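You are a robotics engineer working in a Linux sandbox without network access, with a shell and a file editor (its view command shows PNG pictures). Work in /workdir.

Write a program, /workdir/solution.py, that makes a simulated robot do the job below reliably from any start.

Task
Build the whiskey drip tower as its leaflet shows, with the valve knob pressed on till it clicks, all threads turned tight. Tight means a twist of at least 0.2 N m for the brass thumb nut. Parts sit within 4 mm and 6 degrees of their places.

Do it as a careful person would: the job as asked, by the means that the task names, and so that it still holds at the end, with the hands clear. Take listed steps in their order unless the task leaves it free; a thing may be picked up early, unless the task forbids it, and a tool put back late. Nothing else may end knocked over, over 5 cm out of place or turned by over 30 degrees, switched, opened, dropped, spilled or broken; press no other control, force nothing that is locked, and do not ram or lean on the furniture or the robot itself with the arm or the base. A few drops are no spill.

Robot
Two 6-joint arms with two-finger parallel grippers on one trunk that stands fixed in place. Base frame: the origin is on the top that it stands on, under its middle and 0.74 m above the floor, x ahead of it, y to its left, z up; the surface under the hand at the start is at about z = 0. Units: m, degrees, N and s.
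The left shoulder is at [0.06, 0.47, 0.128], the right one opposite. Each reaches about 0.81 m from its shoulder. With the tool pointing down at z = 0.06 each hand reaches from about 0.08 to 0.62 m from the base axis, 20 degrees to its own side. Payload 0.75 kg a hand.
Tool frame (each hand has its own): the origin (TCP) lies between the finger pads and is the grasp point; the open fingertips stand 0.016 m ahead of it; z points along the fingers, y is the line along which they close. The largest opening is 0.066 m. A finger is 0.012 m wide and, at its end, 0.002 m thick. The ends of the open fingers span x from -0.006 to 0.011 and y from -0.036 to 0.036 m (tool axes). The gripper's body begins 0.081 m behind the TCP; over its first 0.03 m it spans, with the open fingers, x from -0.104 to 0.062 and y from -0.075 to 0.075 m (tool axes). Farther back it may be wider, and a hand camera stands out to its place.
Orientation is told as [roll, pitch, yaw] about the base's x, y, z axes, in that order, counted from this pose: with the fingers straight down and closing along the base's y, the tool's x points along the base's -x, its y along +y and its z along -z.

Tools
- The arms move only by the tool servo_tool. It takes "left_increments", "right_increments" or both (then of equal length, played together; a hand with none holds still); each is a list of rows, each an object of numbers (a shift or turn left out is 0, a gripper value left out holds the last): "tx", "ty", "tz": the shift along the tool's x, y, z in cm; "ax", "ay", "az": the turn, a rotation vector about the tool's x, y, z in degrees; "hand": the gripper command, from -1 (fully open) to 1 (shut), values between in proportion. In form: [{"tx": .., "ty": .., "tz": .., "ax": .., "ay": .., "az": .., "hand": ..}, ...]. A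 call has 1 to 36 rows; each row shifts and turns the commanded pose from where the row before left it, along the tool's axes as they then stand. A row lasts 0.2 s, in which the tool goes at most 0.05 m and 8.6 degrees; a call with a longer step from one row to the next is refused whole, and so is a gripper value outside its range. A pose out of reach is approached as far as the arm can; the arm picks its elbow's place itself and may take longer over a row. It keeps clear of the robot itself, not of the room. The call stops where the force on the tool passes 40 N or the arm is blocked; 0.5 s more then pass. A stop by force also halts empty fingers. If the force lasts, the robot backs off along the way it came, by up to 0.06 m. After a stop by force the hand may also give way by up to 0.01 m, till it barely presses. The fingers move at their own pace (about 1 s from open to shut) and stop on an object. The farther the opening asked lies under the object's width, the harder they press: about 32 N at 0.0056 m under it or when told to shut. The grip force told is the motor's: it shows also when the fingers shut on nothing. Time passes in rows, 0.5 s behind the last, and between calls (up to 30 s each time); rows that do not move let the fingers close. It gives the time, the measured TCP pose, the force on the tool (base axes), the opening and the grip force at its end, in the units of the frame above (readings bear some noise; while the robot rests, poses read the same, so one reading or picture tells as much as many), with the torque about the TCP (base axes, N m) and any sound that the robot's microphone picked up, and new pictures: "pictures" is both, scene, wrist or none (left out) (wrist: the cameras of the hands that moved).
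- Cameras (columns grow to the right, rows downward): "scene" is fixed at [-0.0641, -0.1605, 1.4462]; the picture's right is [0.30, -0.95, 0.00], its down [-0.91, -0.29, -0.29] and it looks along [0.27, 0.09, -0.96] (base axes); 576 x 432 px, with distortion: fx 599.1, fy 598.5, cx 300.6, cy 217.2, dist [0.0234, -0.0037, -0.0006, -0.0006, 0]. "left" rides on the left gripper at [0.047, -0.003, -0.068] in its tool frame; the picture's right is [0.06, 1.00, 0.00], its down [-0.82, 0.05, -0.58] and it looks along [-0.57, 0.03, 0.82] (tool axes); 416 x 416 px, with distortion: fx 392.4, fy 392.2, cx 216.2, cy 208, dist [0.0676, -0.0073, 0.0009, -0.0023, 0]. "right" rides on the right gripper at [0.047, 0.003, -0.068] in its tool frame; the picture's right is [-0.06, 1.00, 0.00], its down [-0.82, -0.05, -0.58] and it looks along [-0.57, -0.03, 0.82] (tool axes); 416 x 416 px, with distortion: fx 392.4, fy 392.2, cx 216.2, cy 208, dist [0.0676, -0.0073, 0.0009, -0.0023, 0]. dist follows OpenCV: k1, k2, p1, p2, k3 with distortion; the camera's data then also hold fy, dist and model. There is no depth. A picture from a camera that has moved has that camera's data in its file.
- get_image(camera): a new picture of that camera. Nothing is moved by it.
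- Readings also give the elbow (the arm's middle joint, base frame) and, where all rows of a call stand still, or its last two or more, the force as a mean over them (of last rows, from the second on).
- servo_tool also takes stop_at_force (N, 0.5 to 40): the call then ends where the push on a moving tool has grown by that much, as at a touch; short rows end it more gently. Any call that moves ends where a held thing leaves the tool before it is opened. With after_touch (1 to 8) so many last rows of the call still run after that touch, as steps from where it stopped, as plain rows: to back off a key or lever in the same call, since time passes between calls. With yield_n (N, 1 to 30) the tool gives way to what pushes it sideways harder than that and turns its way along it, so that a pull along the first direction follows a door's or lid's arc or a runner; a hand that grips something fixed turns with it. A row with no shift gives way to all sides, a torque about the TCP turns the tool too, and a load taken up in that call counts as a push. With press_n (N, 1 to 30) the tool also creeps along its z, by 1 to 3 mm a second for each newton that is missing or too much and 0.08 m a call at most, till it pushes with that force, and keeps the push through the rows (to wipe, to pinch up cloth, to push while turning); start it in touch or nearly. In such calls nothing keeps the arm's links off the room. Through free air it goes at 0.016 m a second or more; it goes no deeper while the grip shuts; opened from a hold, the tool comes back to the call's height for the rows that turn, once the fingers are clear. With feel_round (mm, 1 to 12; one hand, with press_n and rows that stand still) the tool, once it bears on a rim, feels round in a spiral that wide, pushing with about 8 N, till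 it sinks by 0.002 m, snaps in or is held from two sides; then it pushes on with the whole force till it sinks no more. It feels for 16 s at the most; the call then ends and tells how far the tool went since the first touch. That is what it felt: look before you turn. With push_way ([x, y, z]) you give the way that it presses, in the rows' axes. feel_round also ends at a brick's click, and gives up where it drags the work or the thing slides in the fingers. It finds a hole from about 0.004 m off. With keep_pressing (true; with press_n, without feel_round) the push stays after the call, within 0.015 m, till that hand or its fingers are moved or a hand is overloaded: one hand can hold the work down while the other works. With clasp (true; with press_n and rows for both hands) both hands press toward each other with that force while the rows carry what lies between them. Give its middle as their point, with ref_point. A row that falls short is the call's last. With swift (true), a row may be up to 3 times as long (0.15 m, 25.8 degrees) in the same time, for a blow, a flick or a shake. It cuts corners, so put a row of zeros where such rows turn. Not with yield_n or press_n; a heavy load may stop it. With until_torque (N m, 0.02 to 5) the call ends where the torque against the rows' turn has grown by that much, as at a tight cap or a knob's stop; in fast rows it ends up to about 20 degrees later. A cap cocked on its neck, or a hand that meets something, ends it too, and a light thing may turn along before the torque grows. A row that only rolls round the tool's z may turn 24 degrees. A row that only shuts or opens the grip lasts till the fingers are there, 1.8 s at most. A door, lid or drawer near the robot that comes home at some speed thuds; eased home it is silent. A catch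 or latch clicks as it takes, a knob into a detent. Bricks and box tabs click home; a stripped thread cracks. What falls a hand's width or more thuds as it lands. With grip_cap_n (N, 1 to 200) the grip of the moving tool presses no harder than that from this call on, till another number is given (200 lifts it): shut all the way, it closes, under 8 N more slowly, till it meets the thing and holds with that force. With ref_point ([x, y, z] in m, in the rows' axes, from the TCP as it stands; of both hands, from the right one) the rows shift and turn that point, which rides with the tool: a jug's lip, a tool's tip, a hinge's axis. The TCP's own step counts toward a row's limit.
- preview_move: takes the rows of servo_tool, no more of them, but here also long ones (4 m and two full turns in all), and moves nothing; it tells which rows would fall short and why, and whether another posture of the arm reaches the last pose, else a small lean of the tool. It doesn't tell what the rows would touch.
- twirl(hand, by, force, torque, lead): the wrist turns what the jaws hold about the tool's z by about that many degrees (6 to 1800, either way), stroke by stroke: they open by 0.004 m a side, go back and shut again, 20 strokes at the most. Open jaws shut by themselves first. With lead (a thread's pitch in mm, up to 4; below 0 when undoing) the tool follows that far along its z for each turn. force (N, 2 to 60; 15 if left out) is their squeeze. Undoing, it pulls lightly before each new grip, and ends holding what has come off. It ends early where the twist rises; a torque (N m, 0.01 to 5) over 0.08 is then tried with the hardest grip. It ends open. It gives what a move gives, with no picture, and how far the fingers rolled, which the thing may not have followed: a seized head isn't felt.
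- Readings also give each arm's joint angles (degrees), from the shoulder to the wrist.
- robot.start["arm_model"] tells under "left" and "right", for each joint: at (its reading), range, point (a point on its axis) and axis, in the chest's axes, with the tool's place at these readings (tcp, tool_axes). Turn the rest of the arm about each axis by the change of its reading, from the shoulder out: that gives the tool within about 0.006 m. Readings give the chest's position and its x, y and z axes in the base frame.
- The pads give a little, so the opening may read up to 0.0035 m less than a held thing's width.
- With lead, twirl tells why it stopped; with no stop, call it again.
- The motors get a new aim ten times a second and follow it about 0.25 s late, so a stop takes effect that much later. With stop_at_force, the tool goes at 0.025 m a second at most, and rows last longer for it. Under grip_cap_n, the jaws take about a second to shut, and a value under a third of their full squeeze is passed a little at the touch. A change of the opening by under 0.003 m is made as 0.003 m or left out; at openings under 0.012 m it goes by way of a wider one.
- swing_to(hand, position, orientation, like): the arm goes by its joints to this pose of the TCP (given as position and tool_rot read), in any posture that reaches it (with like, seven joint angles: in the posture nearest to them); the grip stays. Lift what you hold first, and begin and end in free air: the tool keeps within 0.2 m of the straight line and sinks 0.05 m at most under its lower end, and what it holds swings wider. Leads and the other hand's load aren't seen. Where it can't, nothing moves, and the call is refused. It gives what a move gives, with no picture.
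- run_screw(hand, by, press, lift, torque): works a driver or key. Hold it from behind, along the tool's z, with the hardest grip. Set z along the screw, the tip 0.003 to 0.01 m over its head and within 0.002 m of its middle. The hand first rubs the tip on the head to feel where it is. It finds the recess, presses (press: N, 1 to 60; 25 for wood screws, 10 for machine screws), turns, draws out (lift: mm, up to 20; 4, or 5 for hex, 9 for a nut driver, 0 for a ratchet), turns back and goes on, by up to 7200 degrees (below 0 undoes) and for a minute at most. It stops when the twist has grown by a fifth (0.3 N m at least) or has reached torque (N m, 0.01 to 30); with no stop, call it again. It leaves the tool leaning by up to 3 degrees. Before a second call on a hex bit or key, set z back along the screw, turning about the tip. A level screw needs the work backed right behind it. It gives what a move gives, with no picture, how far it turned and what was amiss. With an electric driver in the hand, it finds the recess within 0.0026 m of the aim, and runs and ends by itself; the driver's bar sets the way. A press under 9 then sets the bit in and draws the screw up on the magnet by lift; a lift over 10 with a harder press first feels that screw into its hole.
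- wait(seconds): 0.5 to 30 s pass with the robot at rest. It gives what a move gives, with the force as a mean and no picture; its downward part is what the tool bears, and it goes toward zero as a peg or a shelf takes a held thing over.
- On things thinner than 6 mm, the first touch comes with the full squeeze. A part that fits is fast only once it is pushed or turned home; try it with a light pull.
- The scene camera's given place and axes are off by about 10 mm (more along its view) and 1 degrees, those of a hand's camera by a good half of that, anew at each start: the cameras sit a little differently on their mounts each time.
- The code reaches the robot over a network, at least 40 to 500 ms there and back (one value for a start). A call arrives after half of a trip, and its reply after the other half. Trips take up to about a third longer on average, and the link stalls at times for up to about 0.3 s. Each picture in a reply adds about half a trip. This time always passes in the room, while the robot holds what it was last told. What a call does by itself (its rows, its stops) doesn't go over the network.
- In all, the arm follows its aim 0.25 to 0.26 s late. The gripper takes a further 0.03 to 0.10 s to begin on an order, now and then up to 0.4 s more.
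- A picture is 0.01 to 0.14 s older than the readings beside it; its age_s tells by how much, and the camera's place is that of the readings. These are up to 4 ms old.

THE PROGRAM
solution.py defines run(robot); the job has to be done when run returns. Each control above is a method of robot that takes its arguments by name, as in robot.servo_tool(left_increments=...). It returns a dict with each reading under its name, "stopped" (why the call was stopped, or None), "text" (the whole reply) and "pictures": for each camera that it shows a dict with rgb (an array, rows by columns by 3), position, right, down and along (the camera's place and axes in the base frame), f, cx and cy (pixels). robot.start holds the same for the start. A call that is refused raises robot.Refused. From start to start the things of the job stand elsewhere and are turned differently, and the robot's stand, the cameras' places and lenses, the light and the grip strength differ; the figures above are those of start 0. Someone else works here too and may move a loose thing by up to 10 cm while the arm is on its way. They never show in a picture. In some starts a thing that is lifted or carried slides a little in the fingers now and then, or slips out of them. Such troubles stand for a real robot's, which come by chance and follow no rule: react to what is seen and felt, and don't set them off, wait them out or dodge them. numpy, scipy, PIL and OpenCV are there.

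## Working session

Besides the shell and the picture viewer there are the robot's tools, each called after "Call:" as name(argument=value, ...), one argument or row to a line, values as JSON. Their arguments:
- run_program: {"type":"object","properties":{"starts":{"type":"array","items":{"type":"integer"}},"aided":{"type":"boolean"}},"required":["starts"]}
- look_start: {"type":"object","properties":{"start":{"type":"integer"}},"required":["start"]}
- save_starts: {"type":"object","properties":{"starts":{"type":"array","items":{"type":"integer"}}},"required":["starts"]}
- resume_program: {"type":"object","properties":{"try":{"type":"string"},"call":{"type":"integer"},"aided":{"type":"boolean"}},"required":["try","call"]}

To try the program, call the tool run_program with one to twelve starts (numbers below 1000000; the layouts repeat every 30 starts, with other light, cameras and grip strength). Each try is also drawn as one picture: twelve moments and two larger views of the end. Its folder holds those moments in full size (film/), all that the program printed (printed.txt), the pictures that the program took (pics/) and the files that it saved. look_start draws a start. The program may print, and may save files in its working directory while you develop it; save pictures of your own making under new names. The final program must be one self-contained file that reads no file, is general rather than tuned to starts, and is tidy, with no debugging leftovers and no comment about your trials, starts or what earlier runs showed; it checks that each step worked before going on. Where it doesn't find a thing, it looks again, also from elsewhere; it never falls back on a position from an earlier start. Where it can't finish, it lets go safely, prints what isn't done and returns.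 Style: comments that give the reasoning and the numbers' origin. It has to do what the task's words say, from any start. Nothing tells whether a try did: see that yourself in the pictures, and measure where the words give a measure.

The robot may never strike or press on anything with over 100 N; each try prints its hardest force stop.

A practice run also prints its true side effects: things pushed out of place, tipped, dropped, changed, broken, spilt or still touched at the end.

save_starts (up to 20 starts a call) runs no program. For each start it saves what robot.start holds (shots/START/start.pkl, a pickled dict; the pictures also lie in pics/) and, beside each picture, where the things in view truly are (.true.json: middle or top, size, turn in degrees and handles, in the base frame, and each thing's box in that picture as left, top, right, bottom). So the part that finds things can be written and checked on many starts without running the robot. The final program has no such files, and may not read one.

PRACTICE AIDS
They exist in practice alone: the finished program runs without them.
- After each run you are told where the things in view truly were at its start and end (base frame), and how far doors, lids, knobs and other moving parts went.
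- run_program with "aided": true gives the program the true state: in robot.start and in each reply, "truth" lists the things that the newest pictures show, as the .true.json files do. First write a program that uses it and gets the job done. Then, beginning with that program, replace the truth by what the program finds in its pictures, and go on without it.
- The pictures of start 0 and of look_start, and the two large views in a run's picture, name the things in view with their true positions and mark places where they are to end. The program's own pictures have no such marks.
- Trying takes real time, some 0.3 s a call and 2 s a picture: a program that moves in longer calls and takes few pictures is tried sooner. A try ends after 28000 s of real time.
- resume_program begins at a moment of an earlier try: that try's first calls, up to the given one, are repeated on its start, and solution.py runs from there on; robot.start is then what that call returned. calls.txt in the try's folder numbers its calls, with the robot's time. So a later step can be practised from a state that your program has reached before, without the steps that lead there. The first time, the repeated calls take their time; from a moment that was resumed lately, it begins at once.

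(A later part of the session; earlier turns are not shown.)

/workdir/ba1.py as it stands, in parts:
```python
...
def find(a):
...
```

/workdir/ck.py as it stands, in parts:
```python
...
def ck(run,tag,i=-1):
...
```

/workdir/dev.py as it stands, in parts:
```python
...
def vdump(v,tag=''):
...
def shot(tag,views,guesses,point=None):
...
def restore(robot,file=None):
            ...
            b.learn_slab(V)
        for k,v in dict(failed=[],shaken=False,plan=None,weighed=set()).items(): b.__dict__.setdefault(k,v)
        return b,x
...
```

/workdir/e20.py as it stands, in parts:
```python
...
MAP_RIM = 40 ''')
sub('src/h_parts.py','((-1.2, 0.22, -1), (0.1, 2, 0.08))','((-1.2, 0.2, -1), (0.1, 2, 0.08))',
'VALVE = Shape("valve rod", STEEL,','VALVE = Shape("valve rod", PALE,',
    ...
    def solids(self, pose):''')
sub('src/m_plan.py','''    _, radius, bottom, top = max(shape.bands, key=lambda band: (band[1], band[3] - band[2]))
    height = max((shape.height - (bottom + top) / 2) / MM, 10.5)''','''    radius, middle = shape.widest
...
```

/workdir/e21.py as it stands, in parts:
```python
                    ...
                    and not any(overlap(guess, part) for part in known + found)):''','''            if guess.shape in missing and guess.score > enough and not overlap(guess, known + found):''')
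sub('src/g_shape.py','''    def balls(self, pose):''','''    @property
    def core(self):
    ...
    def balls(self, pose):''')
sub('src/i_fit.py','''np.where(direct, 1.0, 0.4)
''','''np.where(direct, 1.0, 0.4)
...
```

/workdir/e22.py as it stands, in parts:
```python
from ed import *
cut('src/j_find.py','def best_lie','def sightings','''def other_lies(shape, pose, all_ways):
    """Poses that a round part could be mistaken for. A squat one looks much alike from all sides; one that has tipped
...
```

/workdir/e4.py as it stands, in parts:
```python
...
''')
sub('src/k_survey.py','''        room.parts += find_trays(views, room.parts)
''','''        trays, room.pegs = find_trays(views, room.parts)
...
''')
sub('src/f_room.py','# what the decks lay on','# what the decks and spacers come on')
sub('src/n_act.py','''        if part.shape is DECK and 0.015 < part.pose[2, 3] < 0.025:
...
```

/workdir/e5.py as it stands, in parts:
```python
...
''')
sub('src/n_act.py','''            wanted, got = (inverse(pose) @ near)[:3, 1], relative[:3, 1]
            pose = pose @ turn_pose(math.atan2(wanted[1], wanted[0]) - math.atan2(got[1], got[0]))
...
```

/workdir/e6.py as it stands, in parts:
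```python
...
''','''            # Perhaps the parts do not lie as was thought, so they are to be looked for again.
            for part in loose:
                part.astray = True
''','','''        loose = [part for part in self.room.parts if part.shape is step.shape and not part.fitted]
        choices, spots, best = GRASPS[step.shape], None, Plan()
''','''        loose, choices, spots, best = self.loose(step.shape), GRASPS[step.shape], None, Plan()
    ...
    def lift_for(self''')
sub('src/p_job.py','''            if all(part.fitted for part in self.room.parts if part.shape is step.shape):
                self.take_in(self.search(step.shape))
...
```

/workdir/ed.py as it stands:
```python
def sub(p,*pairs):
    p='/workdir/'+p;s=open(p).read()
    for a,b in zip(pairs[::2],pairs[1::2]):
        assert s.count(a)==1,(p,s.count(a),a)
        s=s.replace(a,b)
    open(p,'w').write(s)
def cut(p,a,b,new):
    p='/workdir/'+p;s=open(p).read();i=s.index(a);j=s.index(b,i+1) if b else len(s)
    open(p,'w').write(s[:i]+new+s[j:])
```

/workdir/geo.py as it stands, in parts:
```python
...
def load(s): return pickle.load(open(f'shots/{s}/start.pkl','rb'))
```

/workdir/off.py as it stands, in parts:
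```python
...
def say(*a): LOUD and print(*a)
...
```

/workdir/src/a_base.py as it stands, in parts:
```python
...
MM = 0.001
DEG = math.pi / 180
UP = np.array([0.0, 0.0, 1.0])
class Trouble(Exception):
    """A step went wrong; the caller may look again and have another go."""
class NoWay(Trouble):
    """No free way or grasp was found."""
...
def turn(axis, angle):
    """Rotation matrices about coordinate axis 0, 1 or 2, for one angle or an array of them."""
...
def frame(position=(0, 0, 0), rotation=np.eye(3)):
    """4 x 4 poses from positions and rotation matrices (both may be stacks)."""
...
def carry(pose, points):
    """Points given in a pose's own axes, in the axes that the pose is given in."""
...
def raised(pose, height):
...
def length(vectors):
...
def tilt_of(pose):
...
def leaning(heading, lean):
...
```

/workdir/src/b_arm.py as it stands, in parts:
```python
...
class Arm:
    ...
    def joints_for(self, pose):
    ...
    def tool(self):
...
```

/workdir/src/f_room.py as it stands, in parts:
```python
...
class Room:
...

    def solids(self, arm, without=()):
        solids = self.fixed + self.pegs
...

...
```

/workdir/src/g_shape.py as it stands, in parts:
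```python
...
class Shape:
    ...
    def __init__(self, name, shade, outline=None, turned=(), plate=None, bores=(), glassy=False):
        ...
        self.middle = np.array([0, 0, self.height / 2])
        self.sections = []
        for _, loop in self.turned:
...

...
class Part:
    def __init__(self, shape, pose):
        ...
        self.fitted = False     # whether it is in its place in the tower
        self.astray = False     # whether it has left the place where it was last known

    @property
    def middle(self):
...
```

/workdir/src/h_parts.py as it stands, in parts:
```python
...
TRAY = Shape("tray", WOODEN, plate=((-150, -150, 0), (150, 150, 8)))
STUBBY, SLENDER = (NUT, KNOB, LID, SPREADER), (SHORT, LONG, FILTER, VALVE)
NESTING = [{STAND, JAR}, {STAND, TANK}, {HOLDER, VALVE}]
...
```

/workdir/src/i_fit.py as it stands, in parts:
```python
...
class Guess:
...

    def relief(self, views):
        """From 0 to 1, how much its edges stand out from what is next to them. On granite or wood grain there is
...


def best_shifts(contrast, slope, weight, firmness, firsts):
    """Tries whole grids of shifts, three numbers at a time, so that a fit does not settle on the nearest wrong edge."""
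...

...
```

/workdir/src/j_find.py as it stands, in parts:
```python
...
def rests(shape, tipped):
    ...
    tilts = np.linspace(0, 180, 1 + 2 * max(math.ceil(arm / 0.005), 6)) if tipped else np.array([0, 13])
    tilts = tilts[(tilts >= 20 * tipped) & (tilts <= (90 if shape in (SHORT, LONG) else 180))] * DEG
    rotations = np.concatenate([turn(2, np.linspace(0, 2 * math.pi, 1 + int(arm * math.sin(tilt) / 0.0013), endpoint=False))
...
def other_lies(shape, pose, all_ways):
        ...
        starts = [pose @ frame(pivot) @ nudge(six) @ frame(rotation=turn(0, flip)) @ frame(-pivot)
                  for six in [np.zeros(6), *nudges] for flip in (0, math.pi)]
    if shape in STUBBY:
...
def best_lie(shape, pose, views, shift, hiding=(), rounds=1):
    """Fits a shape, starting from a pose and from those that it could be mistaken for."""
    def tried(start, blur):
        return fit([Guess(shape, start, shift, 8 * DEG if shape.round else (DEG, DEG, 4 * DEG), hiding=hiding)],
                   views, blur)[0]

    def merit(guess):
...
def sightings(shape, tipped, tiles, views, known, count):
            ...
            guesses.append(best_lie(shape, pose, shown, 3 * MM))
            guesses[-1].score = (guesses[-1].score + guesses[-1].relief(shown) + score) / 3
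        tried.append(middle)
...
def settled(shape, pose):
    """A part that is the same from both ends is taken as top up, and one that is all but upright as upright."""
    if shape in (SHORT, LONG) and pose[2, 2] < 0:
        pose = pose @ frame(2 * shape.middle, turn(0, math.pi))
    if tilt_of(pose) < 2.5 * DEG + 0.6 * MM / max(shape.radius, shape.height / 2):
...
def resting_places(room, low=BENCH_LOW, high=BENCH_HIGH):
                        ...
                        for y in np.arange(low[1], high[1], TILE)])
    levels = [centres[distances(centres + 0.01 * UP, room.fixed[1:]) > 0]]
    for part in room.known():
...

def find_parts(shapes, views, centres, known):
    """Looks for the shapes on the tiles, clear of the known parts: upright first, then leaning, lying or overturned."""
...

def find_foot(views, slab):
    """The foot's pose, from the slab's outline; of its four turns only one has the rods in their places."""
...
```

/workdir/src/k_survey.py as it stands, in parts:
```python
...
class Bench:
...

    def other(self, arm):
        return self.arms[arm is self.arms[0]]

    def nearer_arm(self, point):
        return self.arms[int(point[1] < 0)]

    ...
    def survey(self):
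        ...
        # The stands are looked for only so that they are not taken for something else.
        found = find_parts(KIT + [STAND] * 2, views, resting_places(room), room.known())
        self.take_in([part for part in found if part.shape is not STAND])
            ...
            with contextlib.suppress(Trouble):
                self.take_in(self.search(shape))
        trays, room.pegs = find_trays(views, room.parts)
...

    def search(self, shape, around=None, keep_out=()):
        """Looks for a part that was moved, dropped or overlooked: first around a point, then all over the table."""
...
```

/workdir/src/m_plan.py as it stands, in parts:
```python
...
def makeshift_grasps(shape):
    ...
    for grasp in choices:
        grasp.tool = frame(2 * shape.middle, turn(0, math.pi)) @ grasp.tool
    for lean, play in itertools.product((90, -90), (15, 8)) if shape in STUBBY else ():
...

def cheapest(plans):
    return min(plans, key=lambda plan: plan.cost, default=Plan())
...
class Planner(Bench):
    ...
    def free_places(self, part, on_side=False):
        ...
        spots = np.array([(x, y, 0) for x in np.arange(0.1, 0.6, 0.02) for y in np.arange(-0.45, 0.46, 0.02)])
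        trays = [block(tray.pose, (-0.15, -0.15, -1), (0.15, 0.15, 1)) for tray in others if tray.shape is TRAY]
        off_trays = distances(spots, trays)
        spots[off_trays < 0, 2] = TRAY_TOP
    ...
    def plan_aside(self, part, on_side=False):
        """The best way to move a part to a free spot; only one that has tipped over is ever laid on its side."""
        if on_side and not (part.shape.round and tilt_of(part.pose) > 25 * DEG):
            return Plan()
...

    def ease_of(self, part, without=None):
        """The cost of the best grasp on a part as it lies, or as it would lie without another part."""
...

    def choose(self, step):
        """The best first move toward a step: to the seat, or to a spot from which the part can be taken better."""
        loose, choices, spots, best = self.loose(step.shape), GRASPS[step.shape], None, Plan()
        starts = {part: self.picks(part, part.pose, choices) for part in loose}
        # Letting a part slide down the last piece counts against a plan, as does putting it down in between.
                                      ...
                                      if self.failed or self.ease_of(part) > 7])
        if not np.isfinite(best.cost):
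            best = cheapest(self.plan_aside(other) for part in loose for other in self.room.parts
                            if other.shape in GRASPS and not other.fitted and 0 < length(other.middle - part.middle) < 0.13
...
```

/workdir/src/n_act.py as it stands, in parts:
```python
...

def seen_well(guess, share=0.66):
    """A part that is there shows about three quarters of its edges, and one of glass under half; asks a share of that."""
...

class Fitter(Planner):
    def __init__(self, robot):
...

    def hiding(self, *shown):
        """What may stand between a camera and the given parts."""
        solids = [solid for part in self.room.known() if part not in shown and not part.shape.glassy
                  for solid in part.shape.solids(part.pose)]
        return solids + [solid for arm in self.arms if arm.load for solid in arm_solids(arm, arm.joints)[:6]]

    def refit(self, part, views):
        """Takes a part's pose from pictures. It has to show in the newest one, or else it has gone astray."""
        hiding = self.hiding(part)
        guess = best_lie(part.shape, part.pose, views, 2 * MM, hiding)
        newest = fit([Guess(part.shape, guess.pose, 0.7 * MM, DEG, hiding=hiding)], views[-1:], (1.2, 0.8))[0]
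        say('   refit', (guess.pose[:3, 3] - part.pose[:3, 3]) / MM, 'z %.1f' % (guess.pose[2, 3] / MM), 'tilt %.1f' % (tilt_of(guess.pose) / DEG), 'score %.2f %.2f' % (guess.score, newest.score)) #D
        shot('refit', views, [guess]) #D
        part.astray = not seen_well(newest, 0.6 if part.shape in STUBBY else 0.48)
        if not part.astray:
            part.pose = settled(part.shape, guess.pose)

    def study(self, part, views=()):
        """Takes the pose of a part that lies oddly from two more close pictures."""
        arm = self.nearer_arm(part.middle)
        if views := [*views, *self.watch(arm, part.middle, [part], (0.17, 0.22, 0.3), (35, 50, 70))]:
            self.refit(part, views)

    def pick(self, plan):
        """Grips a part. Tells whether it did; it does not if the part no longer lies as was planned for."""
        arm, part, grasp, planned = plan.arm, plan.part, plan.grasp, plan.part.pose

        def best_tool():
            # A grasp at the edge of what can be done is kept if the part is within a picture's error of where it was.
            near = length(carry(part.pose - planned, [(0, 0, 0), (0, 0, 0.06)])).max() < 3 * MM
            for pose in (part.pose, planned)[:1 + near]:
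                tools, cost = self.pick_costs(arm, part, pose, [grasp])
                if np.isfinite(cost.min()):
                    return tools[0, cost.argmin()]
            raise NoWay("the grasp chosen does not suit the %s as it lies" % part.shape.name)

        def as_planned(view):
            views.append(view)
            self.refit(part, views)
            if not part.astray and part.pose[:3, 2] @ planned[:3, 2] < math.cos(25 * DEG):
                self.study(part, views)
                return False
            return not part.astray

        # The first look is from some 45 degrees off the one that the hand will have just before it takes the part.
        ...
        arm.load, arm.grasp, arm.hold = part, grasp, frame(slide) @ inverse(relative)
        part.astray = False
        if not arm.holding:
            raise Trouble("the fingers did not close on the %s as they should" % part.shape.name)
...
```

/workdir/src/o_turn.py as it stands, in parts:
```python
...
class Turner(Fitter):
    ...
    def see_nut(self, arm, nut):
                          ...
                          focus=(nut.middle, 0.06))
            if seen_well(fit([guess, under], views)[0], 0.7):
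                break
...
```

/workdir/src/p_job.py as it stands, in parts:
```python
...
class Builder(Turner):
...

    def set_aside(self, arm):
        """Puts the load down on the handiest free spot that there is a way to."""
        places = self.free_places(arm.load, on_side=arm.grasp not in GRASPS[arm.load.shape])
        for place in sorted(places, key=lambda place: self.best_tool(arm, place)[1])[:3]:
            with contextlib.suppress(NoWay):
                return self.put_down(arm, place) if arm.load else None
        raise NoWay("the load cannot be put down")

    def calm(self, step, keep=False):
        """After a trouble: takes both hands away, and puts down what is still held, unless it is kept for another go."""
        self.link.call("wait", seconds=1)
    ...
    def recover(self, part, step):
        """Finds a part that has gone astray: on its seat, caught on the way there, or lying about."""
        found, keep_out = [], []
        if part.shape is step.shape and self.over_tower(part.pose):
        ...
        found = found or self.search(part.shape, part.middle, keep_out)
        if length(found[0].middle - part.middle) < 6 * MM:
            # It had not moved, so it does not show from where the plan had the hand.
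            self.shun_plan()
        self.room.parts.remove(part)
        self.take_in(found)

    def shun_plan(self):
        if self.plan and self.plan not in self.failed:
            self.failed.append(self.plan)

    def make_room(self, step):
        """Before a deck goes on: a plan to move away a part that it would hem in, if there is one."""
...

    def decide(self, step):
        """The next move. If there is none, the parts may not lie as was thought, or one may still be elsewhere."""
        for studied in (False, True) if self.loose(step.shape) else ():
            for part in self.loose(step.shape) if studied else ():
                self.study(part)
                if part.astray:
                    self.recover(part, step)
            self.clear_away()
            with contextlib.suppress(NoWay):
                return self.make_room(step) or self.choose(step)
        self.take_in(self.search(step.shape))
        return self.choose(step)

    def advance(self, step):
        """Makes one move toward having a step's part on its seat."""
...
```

```bash
cd /workdir; cat > e23.py <<'EOF'
from ed import *
# finder
sub('src/j_find.py','''for six in [np.zeros(6), *nudges] for flip in (0, math.pi)]''','''for six in [np.zeros(6), *nudges] for flip in ((0,) if shape in SPACERS else (0, math.pi))]''',
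'''    """Fits a shape, starting from a pose and from those that it could be mistaken for."""
    def tried(start, blur):
        return fit([Guess(shape, start, shift, 8 * DEG if shape.round else (DEG, DEG, 4 * DEG), hiding=hiding)],
                   views, blur)[0]
''','''    """Fits a shape, starting from a pose and then, round by round, from those that it could be mistaken for."""
    twist = (8 if len(views) > 1 else 2) * DEG if shape.round else (DEG, DEG, 4 * DEG)

    def tried(start, blur):
        return fit([Guess(shape, start, shift, twist, hiding=hiding)], views, blur)[0]
''',
'''    if shape in (SHORT, LONG) and pose[2, 2] < 0:
        pose = pose @ frame(2 * shape.middle, turn(0, math.pi))''','''    if shape in SPACERS and pose[2, 2] < -0.3:
        pose = pose @ shape.overturned''',
'(90 if shape in (SHORT, LONG) else 180)','(90 if shape in SPACERS else 180)',
'''    levels = [centres[distances''','''    if any(part.shape is TRAY for part in room.parts):
        centres[:, 2] = np.interp(room.off_trays(centres), (-0.02, 0.02), (TRAY_TOP, 0))
    levels = [centres[distances''',
'''            guesses[-1].score = (guesses[-1].score + guesses[-1].relief(shown) + score) / 3''','''            guesses[-1].score = (2 * guesses[-1].quality(shown) + score) / 3''')
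cut('src/j_find.py','def find_parts','def find_foot','''def tiles_in(views, centres):
    tiles = [(centre, views_of(views, centre + 0.025 * UP, 5)) for centre in centres]
    return [tile for tile in tiles if len(tile[1]) > 1]


def find_standing(shapes, tiles, views, known):
    """The parts that plainly stand on the tiles, clear of the known ones."""
    missing, found = list(shapes), []
    guesses = [guess for shape in dict.fromkeys(shapes)
               for guess in sightings(shape, False, tiles, views, known, shapes.count(shape) + 3)]
    for guess in sorted(guesses, key=lambda guess: -guess.score):
        if guess.shape in missing and guess.score > 0.52 and not overlap(guess, known + found):
            missing.remove(guess.shape)
            found.append(Part(guess.shape, settled(guess.shape, guess.pose)))
            say('   found', guess.shape.name, guess.pose[:3, 3] / MM, 'tilt %.0f score %.2f' % (tilt_of(guess.pose) / DEG, guess.score)) #D
    return found


def likeliest(shape, tiles, views, known):
    """Guesses at where a part stands, leans or lies, clear of the known ones; the best first."""
    guesses = [guess for tipped in (False, True)[:1 + shape.round]
               for guess in sightings(shape, tipped, tiles, views, known, 5)]
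    return sorted((guess for guess in guesses if guess.score > 0.33 and not overlap(guess, known)),
                  key=lambda guess: -guess.score)


''')
sub('src/h_parts.py','STUBBY, SLENDER = (NUT, KNOB, LID, SPREADER), (SHORT, LONG, FILTER, VALVE)','STUBBY, SLENDER, SPACERS = (NUT, KNOB, LID, SPREADER), (SHORT, LONG, FILTER, VALVE), (SHORT, LONG)')
sub('src/g_shape.py','''        self.sections = []''','''        self.overturned = frame(2 * self.middle, turn(0, math.pi))
        self.sections = []''')
sub('src/f_room.py','''    def solids(self, arm, without=()):''','''    def off_trays(self, points):
        """How far points are from being over a tray; below zero if they are."""
        return distances(points, [block(part.pose, TRAY.plate[0] - UP, TRAY.plate[1] + UP)
                                  for part in self.parts if part.shape is TRAY])

    def solids(self, arm, without=()):''')
sub('src/m_plan.py','''        trays = [block(tray.pose, (-0.15, -0.15, -1), (0.15, 0.15, 1)) for tray in others if tray.shape is TRAY]
        off_trays = distances(spots, trays)''','''        off_trays = self.room.off_trays(spots)''','frame(2 * shape.middle, turn(0, math.pi)) @ grasp.tool','shape.overturned @ grasp.tool')
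cut('src/i_fit.py','    def relief(self, views):','def best_shifts','''    def quality(self, views):
        """A sterner score, which also asks how much the edges stand out from what is next to them. On granite or wood
        grain there is some edge everywhere, but under a fifth of them stand out."""
        shares = [np.zeros(5)]
        for contrast, _, weight in filter(None, (self.profiles(view, 12) for view in views)):
            peaks = ndimage.maximum_filter1d(contrast, 5, axis=1)
            ratio = peaks[:, peaks.shape[1] // 2] / (np.median(peaks, 1) + 0.2 * EDGE_FLOOR)
            shares.append(np.interp(ratio[weight == 1], (1.3, 2.7), (0, 1)))
        relief = np.concatenate(shares).mean()
        return min((self.score + relief) / 2, 1.4 * relief)

    def shows(self, share, views=None):
        """Whether it has a share of the score of a part that is there, which is about three quarters, and under half
        for glass. Given the views, the sterner score counts."""
        return (self.quality(views) if views else self.score) > share * (0.45 if self.shape.glassy else 0.76)


''')
import re
for f in('n_act','o_turn','p_job'):
    p='/workdir/src/%s.py'%f;s=open(p).read()
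    s=s.replace('seen_well(fit([guess, under], views)[0], 0.7)','fit([guess, under], views)[0].shows(0.7)')
    s=re.sub(r'(?<!def )seen_well\((\w+), ',r'\1.shows(',s);s=re.sub(r'seen_well\((\w+)\)',r'\1.shows(0.66)',s);open(p,'w').write(s)
cut('src/n_act.py','def seen_well','class Fitter','')
cut('src/n_act.py','    def hiding(self','    def pick(self','')
sub('src/n_act.py','''            if not part.astray and part.pose[:3, 2] @ planned[:3, 2] < math.cos(25 * DEG):
                self.study(part, views)
                return False
            return not part.astray
''','''            if part.astray or part.pose[:3, 2] @ planned[:3, 2] < math.cos(25 * DEG):
                self.study(part, views[-1:])
                if not part.astray and shifted() < 5 * MM:
                    raise NoWay("the %s does not show from where the plan has the hand" % part.shape.name)
                return False
            return True
''','''        def best_tool():
''','''        def shifted():
            return length(carry(part.pose - planned, [(0, 0, 0), (0, 0, 0.06)])).max()

        def best_tool():
''','''            near = length(carry(part.pose - planned, [(0, 0, 0), (0, 0, 0.06)])).max() < 3 * MM
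            for pose in (part.pose, planned)[:1 + near]:''','''            for pose in (part.pose, planned) if shifted() < 3 * MM else (part.pose,):''',
'''        part.astray = False
        if not arm.holding:''','''        part.astray = part.studied = False
        if not arm.holding:''',
'''            if guess.shows(0.66) and length(off * ((0.5, 0.5, 1) if closely else 1)) < 3 * MM and tilt_of(guess.pose) < 4 * DEG:''',
'''            if (guess.shows(0.66) and guess.shows(0.58 if part.shape is FLASK else 0.25, views)
                    and length(off * ((0.5, 0.5, 1) if closely else 1)) < 3 * MM and tilt_of(guess.pose) < 4 * DEG):''')
sub('src/g_shape.py','''last known
''','''last known
        self.studied = False    # whether its way of lying has been made sure of from two sides
''')
sub('src/k_survey.py','''        return self.arms[int(point[1] < 0)]''','''        """The arm that is nearer to a point, unless it holds something."""
        return min(self.arms, key=lambda arm: (arm.load is not None, length(arm.shoulder - point)))''',
'find_parts(KIT + [STAND] * 2, views, resting_places(room), room.known())','find_standing(KIT + [STAND] * 2, tiles_in(views, resting_places(room)), views, room.known())',
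'self.take_in(self.search(shape))','self.take_in([self.search(shape, views=views)])')
cut('src/k_survey.py','    def search(self',None,'''    def hiding(self, *shown):
        """What may stand between a camera and the given parts."""
        solids = [solid for part in self.room.known() if part not in shown and not part.shape.glassy
                  for solid in part.shape.solids(part.pose)]
        return solids + [solid for arm in self.arms if arm.load for solid in arm_solids(arm, arm.joints)[:6]]

    def refit(self, part, views):
        """Takes a part's pose from pictures. It has to show in the newest one, or else it has gone astray."""
        shape, hiding = part.shape, self.hiding(part)
        # One picture cannot tell the ways of lying apart.
        guess = best_lie(shape, part.pose, views, 2 * MM, hiding, rounds=0 if part.studied or len(views) < 2 else 4)
        newest = fit([Guess(shape, guess.pose, 0.7 * MM, DEG, hiding=hiding)], views[-1:], (1.2, 0.8))[0]
        say('   refit', (carry(guess.pose, shape.middle) - part.middle) / MM, 'z %.1f' % (guess.pose[2, 3] / MM), 'tilt %.1f' % (tilt_of(guess.pose) / DEG), 'score %.2f %.2f q %.2f %.2f' % (guess.score, newest.score, guess.quality(views), newest.quality(views[-1:]))) #D
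        shot('refit', views, [guess]) #D
        part.astray = not newest.shows(0.55 if shape in STUBBY or shape.glassy else 0.37, views[-1:])
        if not part.astray:
            part.pose = settled(shape, guess.pose)
        return guess

    def study(self, part, views=()):
        """Takes a part's pose from two more close pictures; gives how well it shows in them."""
        arm, part.studied = self.nearer_arm(part.middle), False
        views = [*views, *self.watch(arm, part.middle, [part], (0.17, 0.22, 0.3), (35, 50, 70))]
        self.park(arm)
        quality = self.refit(part, views).quality(views) if views else 0
        part.studied = not part.astray and len(views) > 1
        return 0 if part.astray else quality

    def wider_views(self, around, height, keep_out, views):
        """Adds ever more of the table to `views`, and yields the places that are worth searching each time."""
        room, free = self.room, [arm for arm in self.arms if not arm.load]
        anywhere = [*keep_out, block(np.eye(4), (0.15, -0.6, 0), (0.8, 0.6, height))]
        if views:
            yield resting_places(room)
        for arm in sorted(free, key=lambda arm: length(arm.shoulder - around)) if around is not None else ():
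            room.unseen = [*keep_out, drum(frame(around * (1, 1, 0)), 0.14, 0, height)]
            if around[1] * arm.side < 0.1:
                views += self.overview(arm, [around[:2] + reach * turn(2, angle * DEG)[:2, 0]
                                             for angle, reach in zip(range(0, 360, 36), (0.05, 0.13) * 5)])
                self.park(arm)
                yield resting_places(room, around[:2] - 0.18, around[:2] + 0.19)
        room.unseen = anywhere
        for shift in (-0.03, 0.035):
            for arm in free:
                views += self.sweep(arm, shift)
                self.park(arm)
            yield resting_places(room)

    def search(self, shape, around=None, keep_out=(), views=()):
        """Looks for a part that was moved, dropped or overlooked: first around a point, then all over the table.

        Whatever looks like it from above is studied from close by. A doubtful find is taken only if there is no better.
        """
        room, views, unseen, doubtful = self.room, list(views), self.room.unseen, []
        if shape is VALVE and all(part.shape is not HOLDER for part in room.parts):
            shape = HELD_VALVE
        plain = 0.36 if shape.glassy else 0.62 if shape in STUBBY else 0.54
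        try:
            for places in self.wider_views(around, shape.height + DECK_REST, keep_out, views):
                for guess in likeliest(shape, tiles_in(views, places), views, room.known())[:3]:
                    if any(abs(guess.pose - pose)[:3, 2:].max(0) @ (0.01, 1) < 0.008 for _, _, pose in doubtful):
                        continue
                    say('   candidate', shape.name, carry(guess.pose, shape.middle) / MM, 'tilt %.0f score %.2f' % (tilt_of(guess.pose) / DEG, guess.score)) #D
                    part = Part(shape, guess.pose)
                    room.parts.append(part)
                    try:
                        quality = self.study(part)
                    finally:
                        room.parts.remove(part)
                    # What has been found and lost at one spot again and again may be something else.
                    quality -= 0.1 * sum(length(part.middle - spot) < 5 * MM for spot in self.finds[shape])
                    if quality > plain and not overlap(part, room.known()):
                        self.finds[shape].append(part.middle)
                        return part
                    doubtful.append((0 if overlap(part, room.known()) else quality, part, guess.pose))
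        finally:
            room.unseen = unseen
            for view in views: vdump(view, 'search %s %.0f' % (shape.name, self.link.reading['t'])) #D
        quality, part, _ = max(doubtful, key=lambda find: find[0], default=(0, None, None))
        if quality < 0.55 * plain:
            raise Trouble("the %s is nowhere to be seen" % shape.name)
        self.finds[shape].append(part.middle)
        return part
''')
sub('src/k_survey.py','''
    def other(self, arm):''','''        self.finds = collections.defaultdict(list)      # for each shape, where searches have found one

    def other(self, arm):''')
sub('src/p_job.py','''        if best.shows(0.72):
            return [Part(part.shape, best.pose)]
        return find_parts([part.shape], views, seat[:3, 3] + heights[:, None] * UP,
                          [each for each in self.room.known() if each.shape is part.shape])''','''        if best.shows(0.72) and best.shows(0.6, views):
            return Part(part.shape, best.pose)
        askew = likeliest(part.shape, tiles_in(views, seat[:3, 3] + heights[:, None] * UP), views,
                          [each for each in self.room.known() if each.shape is part.shape])
        return Part(part.shape, askew[0].pose) if askew and askew[0].score > 0.55 else None''',
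'found, keep_out = [], []','found, keep_out = None, []',
'''        if length(found[0].middle - part.middle) < 6 * MM:
            # It had not moved, so it does not show from where the plan had the hand.
            self.shun_plan()
''','','self.take_in(found)','self.take_in([found])',
'''    def shun_plan(self):
        if self.plan and self.plan not in self.failed:
            self.failed.append(self.plan)

''','','''                self.shun_plan()
''','''                if self.plan and self.plan not in self.failed:
                    self.failed.append(self.plan)
''')
EOF
PYTHONPATH=. python3 e23.py; grep -B12 "cannot be put down" runs/049_start16/log.txt | cut -c1-170 | head -20; cat > t68.py <<'EOF'
from ck import *
for r in('049_start16','049_start19','049_start14','049_start11'):
    b,_=ck(r,'trouble');arm=[a for a in b.arms if a.load][0];P=b.free_places(arm.load,on_side=arm.grasp not in GRASPS[arm.load.shape])
    print(r,arm.name,arm.load.shape.name,arm.grasp.lean,arm.grasp in GRASPS[arm.load.shape],arm.tool[:3,3],b.room.unseen,arm.joints/DEG)
    for p in b.free_places(arm.load)[:9]:
        t,c=b.best_tool(arm,p);print('  ',p.pose[:3,3],'%.1f'%c,np.isfinite(c) and [b.room.route(arm,arm.joints,arm.joints_for(raised(t,p.entry+.026)),m) is not None for m in MARGINS[::3]])
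EOF
python3 t68.py
```

```text
   refit [0.52 0.67 0.08] z 3.0 tilt 34.8 score 0.49 0.49
      [12]
   refit [-0.53 -0.64 -0.48] z 2.6 tilt 34.3 score 0.42 0.36
      [13]
      arrive [ 0.77 -1.79  7.44]
      arrive [ 0.6  -0.12  1.27]
      arrive [-0.1   0.89  0.42]
      go_on [-0.25  0.8  -0.06] F [-1.3  4.9  0.5]
   gripped 56.3 32.6 [ 0.34 -2.12  0.26]
   in hand [0.25 0.24 1.68] [-0.22 -1.07 -0.75] score 0.62 0.62 2
      [14]
  GOOD
  TROUBLE the load cannot be put down
049_start16 left clear spice jar 72 False [0.39 0.   0.19] [] [ 42.15  17.09 100.    99.2   36.66  68.33]
   [ 0.39 -0.27  0.01] inf False
   [ 0.39 -0.17  0.01] inf False
   [ 0.2  -0.03  0.  ] inf False
   [0.12 0.13 0.  ] inf False
   [ 0.12 -0.09  0.  ] inf False
   [0.14 0.23 0.  ] inf False
   [0.3  0.41 0.01] inf False
   [ 0.58 -0.45  0.  ] inf False
   [0.12 0.03 0.  ] inf False
049_start19 right black valve knob 50 False [0.35 0.01 0.35] [] [  66.24   16.28   57.73  -25.23   65.68 -145.1 ]
   [ 0.22 -0.13  0.  ] inf False
   [ 0.12 -0.13  0.  ] inf False
   [ 0.12 -0.23  0.  ] inf False
   [0.18 0.27 0.  ] inf False
   [0.26 0.37 0.01] inf False
   [ 0.48 -0.13  0.01] inf False
   [0.22 0.03 0.  ] inf False
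049_start14 right stem filter 72 False [0.39 0.   0.23] [] [ 47.6   12.6  100.43  88.97  28.66  74.97]
   [0.16 0.19 0.  ] inf False
   [ 0.2  -0.23  0.  ] inf False
   [ 0.18 -0.03  0.  ] inf False
   [ 0.1  -0.25  0.  ] inf False
   [0.18 0.29 0.  ] inf False
   [ 0.2  -0.33  0.  ] inf False
   [0.24 0.09 0.  ] inf False
049_start11 left brass thumb nut 50 False [0.37 0.07 0.29] [] [  59.94    1.96   89.05  -29.55   48.42 -137.21]
   [ 0.22 -0.01  0.  ] inf False
   [ 0.28 -0.25  0.01] inf False
   [0.18 0.21 0.  ] inf False
   [ 0.48 -0.37  0.01] inf False
   [0.26 0.43 0.01] inf False
   [ 0.28 -0.45  0.  ] inf False
   [ 0.58 -0.35  0.  ] inf False
```

```bash
cd /workdir; cat > e24.py <<'EOF'
from ed import *
cut('src/p_job.py','    def set_aside','    def calm','''    def set_aside(self, arm):
        """Puts the load down on the handiest free spot that there is a way to; upright, if the grasp allows that."""
        for on_side in (False, True):
            places = self.free_places(arm.load, on_side)
            for place in sorted(places, key=lambda place: self.best_tool(arm, place)[1])[:3]:
                with contextlib.suppress(NoWay):
                    return self.put_down(arm, place) if arm.load else None
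        raise NoWay("the load cannot be put down")

''')
cut('src/p_job.py','    def decide','    def advance','''    def decide(self, step):
        """The next move. If there is none, the parts may not lie as was thought."""
        if not self.loose(step.shape):
            self.take_in([self.search(step.shape)])
        self.clear_away()
        with contextlib.suppress(NoWay):
            return self.make_room(step) or self.choose(step)
        for part in self.loose(step.shape):
            self.study(part)
            if part.astray:
                self.recover(part, step)
        return self.choose(step)

''')
cut('src/m_plan.py','    def ease_of','    def choose','''    def ease_of(self, part, without=(), choices=None):
        """The cost of the best grasp on a part as it lies, or as it would lie without some other parts."""
        choices, parts = choices or GRASPS[part.shape], self.room.parts
        self.room.parts = [each for each in parts if each not in without]
        costs = np.array(list(self.picks(part, part.pose, choices).values())) + [grasp.cost for grasp in choices]
        self.room.parts = parts
        return costs.min()

    def take_handier_end(self, spacer):
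        """Either end of a lying spacer may count as its top."""
        pose, ease = spacer.pose, self.ease_of(spacer)
        spacer.pose = pose @ spacer.shape.overturned
        if self.ease_of(spacer) > ease - 0.5:
            spacer.pose = pose

    def plan_clearing(self, part):
        """A plan to move one of the fewest neighbours that have to go before a part is easy to take."""
        choices = GRASPS[part.shape] + (makeshift_grasps(part.shape) if tipped_over(part) else [])
        near = sorted((other for other in self.room.parts if other.shape in GRASPS and not other.fitted
                       and 0 < length(other.middle - part.middle) < 0.17),
                      key=lambda other: -length(other.middle - part.middle))
        ease = self.ease_of(part, near, choices)
        for other in list(near):
            fewer = [each for each in near if each is not other]
            if self.ease_of(part, fewer, choices) <= ease + 3:
                near = fewer
        plan = cheapest(self.plan_aside(other) for other in near)
        plan.cost += ease + 6 + 2 * len(near)
        return plan

''')
cut('src/m_plan.py','''        if not np.isfinite(best.cost):
            best = cheapest(self.plan_aside(other)''','''        if not np.isfinite(best.cost):
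            raise NoWay''','''        if best.cost > 11:
            best = cheapest([best] + [self.plan_clearing(part) for part in loose])
''')
sub('src/m_plan.py','''        starts = {part: self.picks(part''','''        for part in loose:
            if part.shape in SPACERS and abs(part.pose[2, 2]) < 0.25:
                self.take_handier_end(part)
        starts = {part: self.picks(part''','if on_side and not (part.shape.round and tilt_of(part.pose) > 25 * DEG):','if on_side and not tipped_over(part):',
'''def cheapest(plans):''','''def tipped_over(part):
    return part.shape.round and tilt_of(part.pose) > 25 * DEG


def cheapest(plans):''')
sub('ck.py',"weighed=set()).items(): b.__dict__.setdefault(k,v)","weighed=set(),finds=collections.defaultdict(list)).items(): b.__dict__.setdefault(k,v)\n    for p in b.room.parts: p.__dict__.setdefault('studied',False)")
sub('dev.py',"weighed=set()).items(): b.__dict__.setdefault(k,v)","weighed=set(),finds=collections.defaultdict(list)).items(): b.__dict__.setdefault(k,v)\n        for p in b.room.parts: p.__dict__.setdefault('studied',False)")
EOF
PYTHONPATH=. python3 e24.py; cat > t69.py <<'EOF'
from t60 import *
k=0
for run,tag,b,x,V,W in drops():
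    part=x['part'];sh=part.shape
    if tilt_of(part.pose)<.3: continue
    k+=1
    if k%2!=int(sys.argv[1]) or len(sys.argv)>2 and sh.name.split()[-1] not in sys.argv[2:]: continue
    part.pose=settled(sh,best_lie(sh,part.pose,W,2*MM,b.hiding(part),3).pose)
    for a in b.arms: a.aim=a.joints_for(frame((0.33, -0.41 * a.side, 0.33), leaning(math.pi, -10 * DEG)))
    steps=[s for s in STEPS if s.shape is sh];step=steps[-1];b.room.unseen=[]
    for s in STEPS[:STEPS.index(step)]:
        p=[p for p in b.loose(s.shape) if p is not part]
        if p: p[0].pose=b.seat_of(s);p[0].fitted=True
    o='';t=time.time()
    try:
        for i in range(6):
            pl=b.choose(step);o+=' | %s%s l%d w%.0f c%.1f f%.0f'%('' if pl.part is part else pl.part.shape.name+' ','F' if pl.place.final else 'R%.0f'%(tilt_of(pl.place.pose)/DEG),pl.grasp.lean,pl.grasp.width/MM,pl.cost,pl.place.fall/MM)
            if pl.place.final: break
            pl.part.pose=pl.place.pose
    except NoWay as e: o+=' NOWAY'
    print(sh.name.split()[-1],run[:3]+run[9:],(part.middle/MM).round(),'t%.0f'%(tilt_of(x['part'].pose)/DEG),o,'%.0fs'%(time.time()-t),flush=True)
EOF
export OMP_NUM_THREADS=1 OPENBLAS_NUM_THREADS=1; python3 t69.py 0 > v/q0.txt & python3 t69.py 1 > v/q1.txt; wait; sort v/q0.txt v/q1.txt
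```

```text
basket 04912 [ 330. -425.   30.] t76  | F l-64 w49 c1.2 f0 0s
basket 04914 [ 398. -366.   33.] t90  | F l-72 w49 c2.4 f0 0s
basket 04918 [ 178. -332.   25.] t90  | F l-80 w49 c3.4 f0 0s
basket 0493 [ 507. -398.   33.] t90  | F l-72 w49 c2.5 f0 0s
basket 0494 [ 260. -210.   33.] t90  | R90 l44 w49 c5.3 f0 | F l-80 w49 c2.5 f0 6s
basket 0498 [ 174. -342.   25.] t90  | F l-80 w49 c3.2 f0 0s
filter 0481 [ 100. -190.   25.] t90  | R90 l72 w49 c5.8 f0 | F l57 w12 c0.6 f0 11s
filter 04911 [ 513. -431.   44.] t18  | F l-57 w12 c0.4 f0 1s
filter 04912 [124. -95.  15.] t104  | F l50 w12 c2.0 f0 0s
filter 04914 [180. -30.  39.] t0  | R0 l-72 w12 c5.6 f0 | F l50 w12 c0.4 f0 13s
filter 04918 [160. -10.  25.] t90  | R90 l50 w49 c5.1 f0 | F l64 w12 c0.7 f0 13s
filter 0492 [ 280. -230.   33.] t90  | R90 l50 w49 c5.2 f0 | F l57 w12 c0.3 f0 14s
flask 04910 [306. -85.  41.] t54  | F l-64 w30 c0.8 f0 0s
flask 04919 [ 65. -78.  28.] t91  | F l-50 w30 c1.9 f0 0s
flask 0493 [  65. -254.   27.] t89  | F l-72 w30 c1.1 f0 0s
flask 0495 [ 124. -286.   28.] t91  NOWAY 5s
jar 04910 [171. -59.  32.] t34  | F l-80 w58 c2.2 f0 1s
jar 04912 [ 466. -172.   40.] t35  | F l-64 w58 c1.1 f0 0s
jar 04916 [151. -81.  32.] t34  | F l72 w58 c2.0 f0 1s
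jar 04918 [ 468. -169.   40.] t35  | F l72 w58 c2.0 f0 0s
jar 0495 [231.  58.  32.] t35  | F l80 w58 c3.3 f0 1s
knob 04919 [  95. -210.   11.] t88  | F l50 w22 c0.4 f0 1s
knob 0494 [ 179. -324.   11.] t89  | F l44 w22 c0.5 f0 1s
nut 04911 [297. 538.  12.] t45  | F l50 w26 c0.2 f0 0s
nut 04912 [180. 110.  13.] t90  | R90 l44 w26 c5.6 f0 | F l64 w26 c0.7 f0 15s
rod 04912 [ 674. -429.    5.] t91  | F l72 w12 c24.7 f0 7s
rod 04914 [180. -90.   6.] t90  | R90 l-90 w12 c59.5 f0 | F l72 w12 c5.4 f0 12s
rod 04916 [ 475. -344.   14.] t90  | F l64 w12 c4.3 f0 5s
rod 04918 [ 469. -308.   13.] t88  | F l-72 w12 c4.5 f0 5s
rod 04919 [ 473. -324.   14.] t90  | F l72 w12 c6.3 f0 5s
spacer 04910 [214. 531.   7.] t91  | F l80 w16 c20.7 f0 22s
spacer 04911 [160.  90.   8.] t90  | R90 l-90 w16 c8.9 f0 | F l72 w16 c3.6 f0 23s
spacer 04912 [293. 172.  15.] t90  | F l72 w16 c7.9 f0 19s
spacer 04914 [200. -50.  54.] t0  | R0 l44 w16 c5.2 f0 | F l50 w16 c0.5 f0 19s
spacer 04918 [160. -10.   8.] t90  | long black spacer R0 l-44 w16 c14.5 f0 | long black spacer R0 l-44 w16 c12.5 f0 | R90 l-90 w16 c10.7 f0 | F l80 w16 c10.0 f30 77s
spacer 04919 [270. 110.   8.] t90  | F l57 w16 c3.3 f0 2s
spacer 0493 [342. 258.  15.] t90  | F l-80 w16 c4.5 f0 16s
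spacer 0494 [231. 221.  69.] t22  | F l64 w16 c0.8 f0 2s
spacer 0494 [277. 214.  15.] t90  | F l-57 w16 c3.7 f0 2s
spacer 0495 [305. 269.  16.] t90  | F l-57 w16 c8.6 f0 21s
tank 04910 [  83. -173.   29.] t90  | F l-50 w58 c0.1 f0 0s
tank 04911 [ 207. -160.   31.] t82  | F l-50 w58 c0.1 f0 0s
tank 04914 [140. -30.  37.] t35  | F l-50 w58 c0.1 f0 1s
tank 04918 [ 230. -462.   37.] t35  | F l50 w58 c0.2 f0 0s
tank 0492 [ 154. -255.   29.] t90  | F l-50 w58 c0.1 f0 0s
tank 0493 [ 456. -166.   37.] t90  | F l-80 w58 c2.7 f0 0s
tank 0498 [171. 123.  29.] t90  | F l50 w58 c0.2 f0 0s
```

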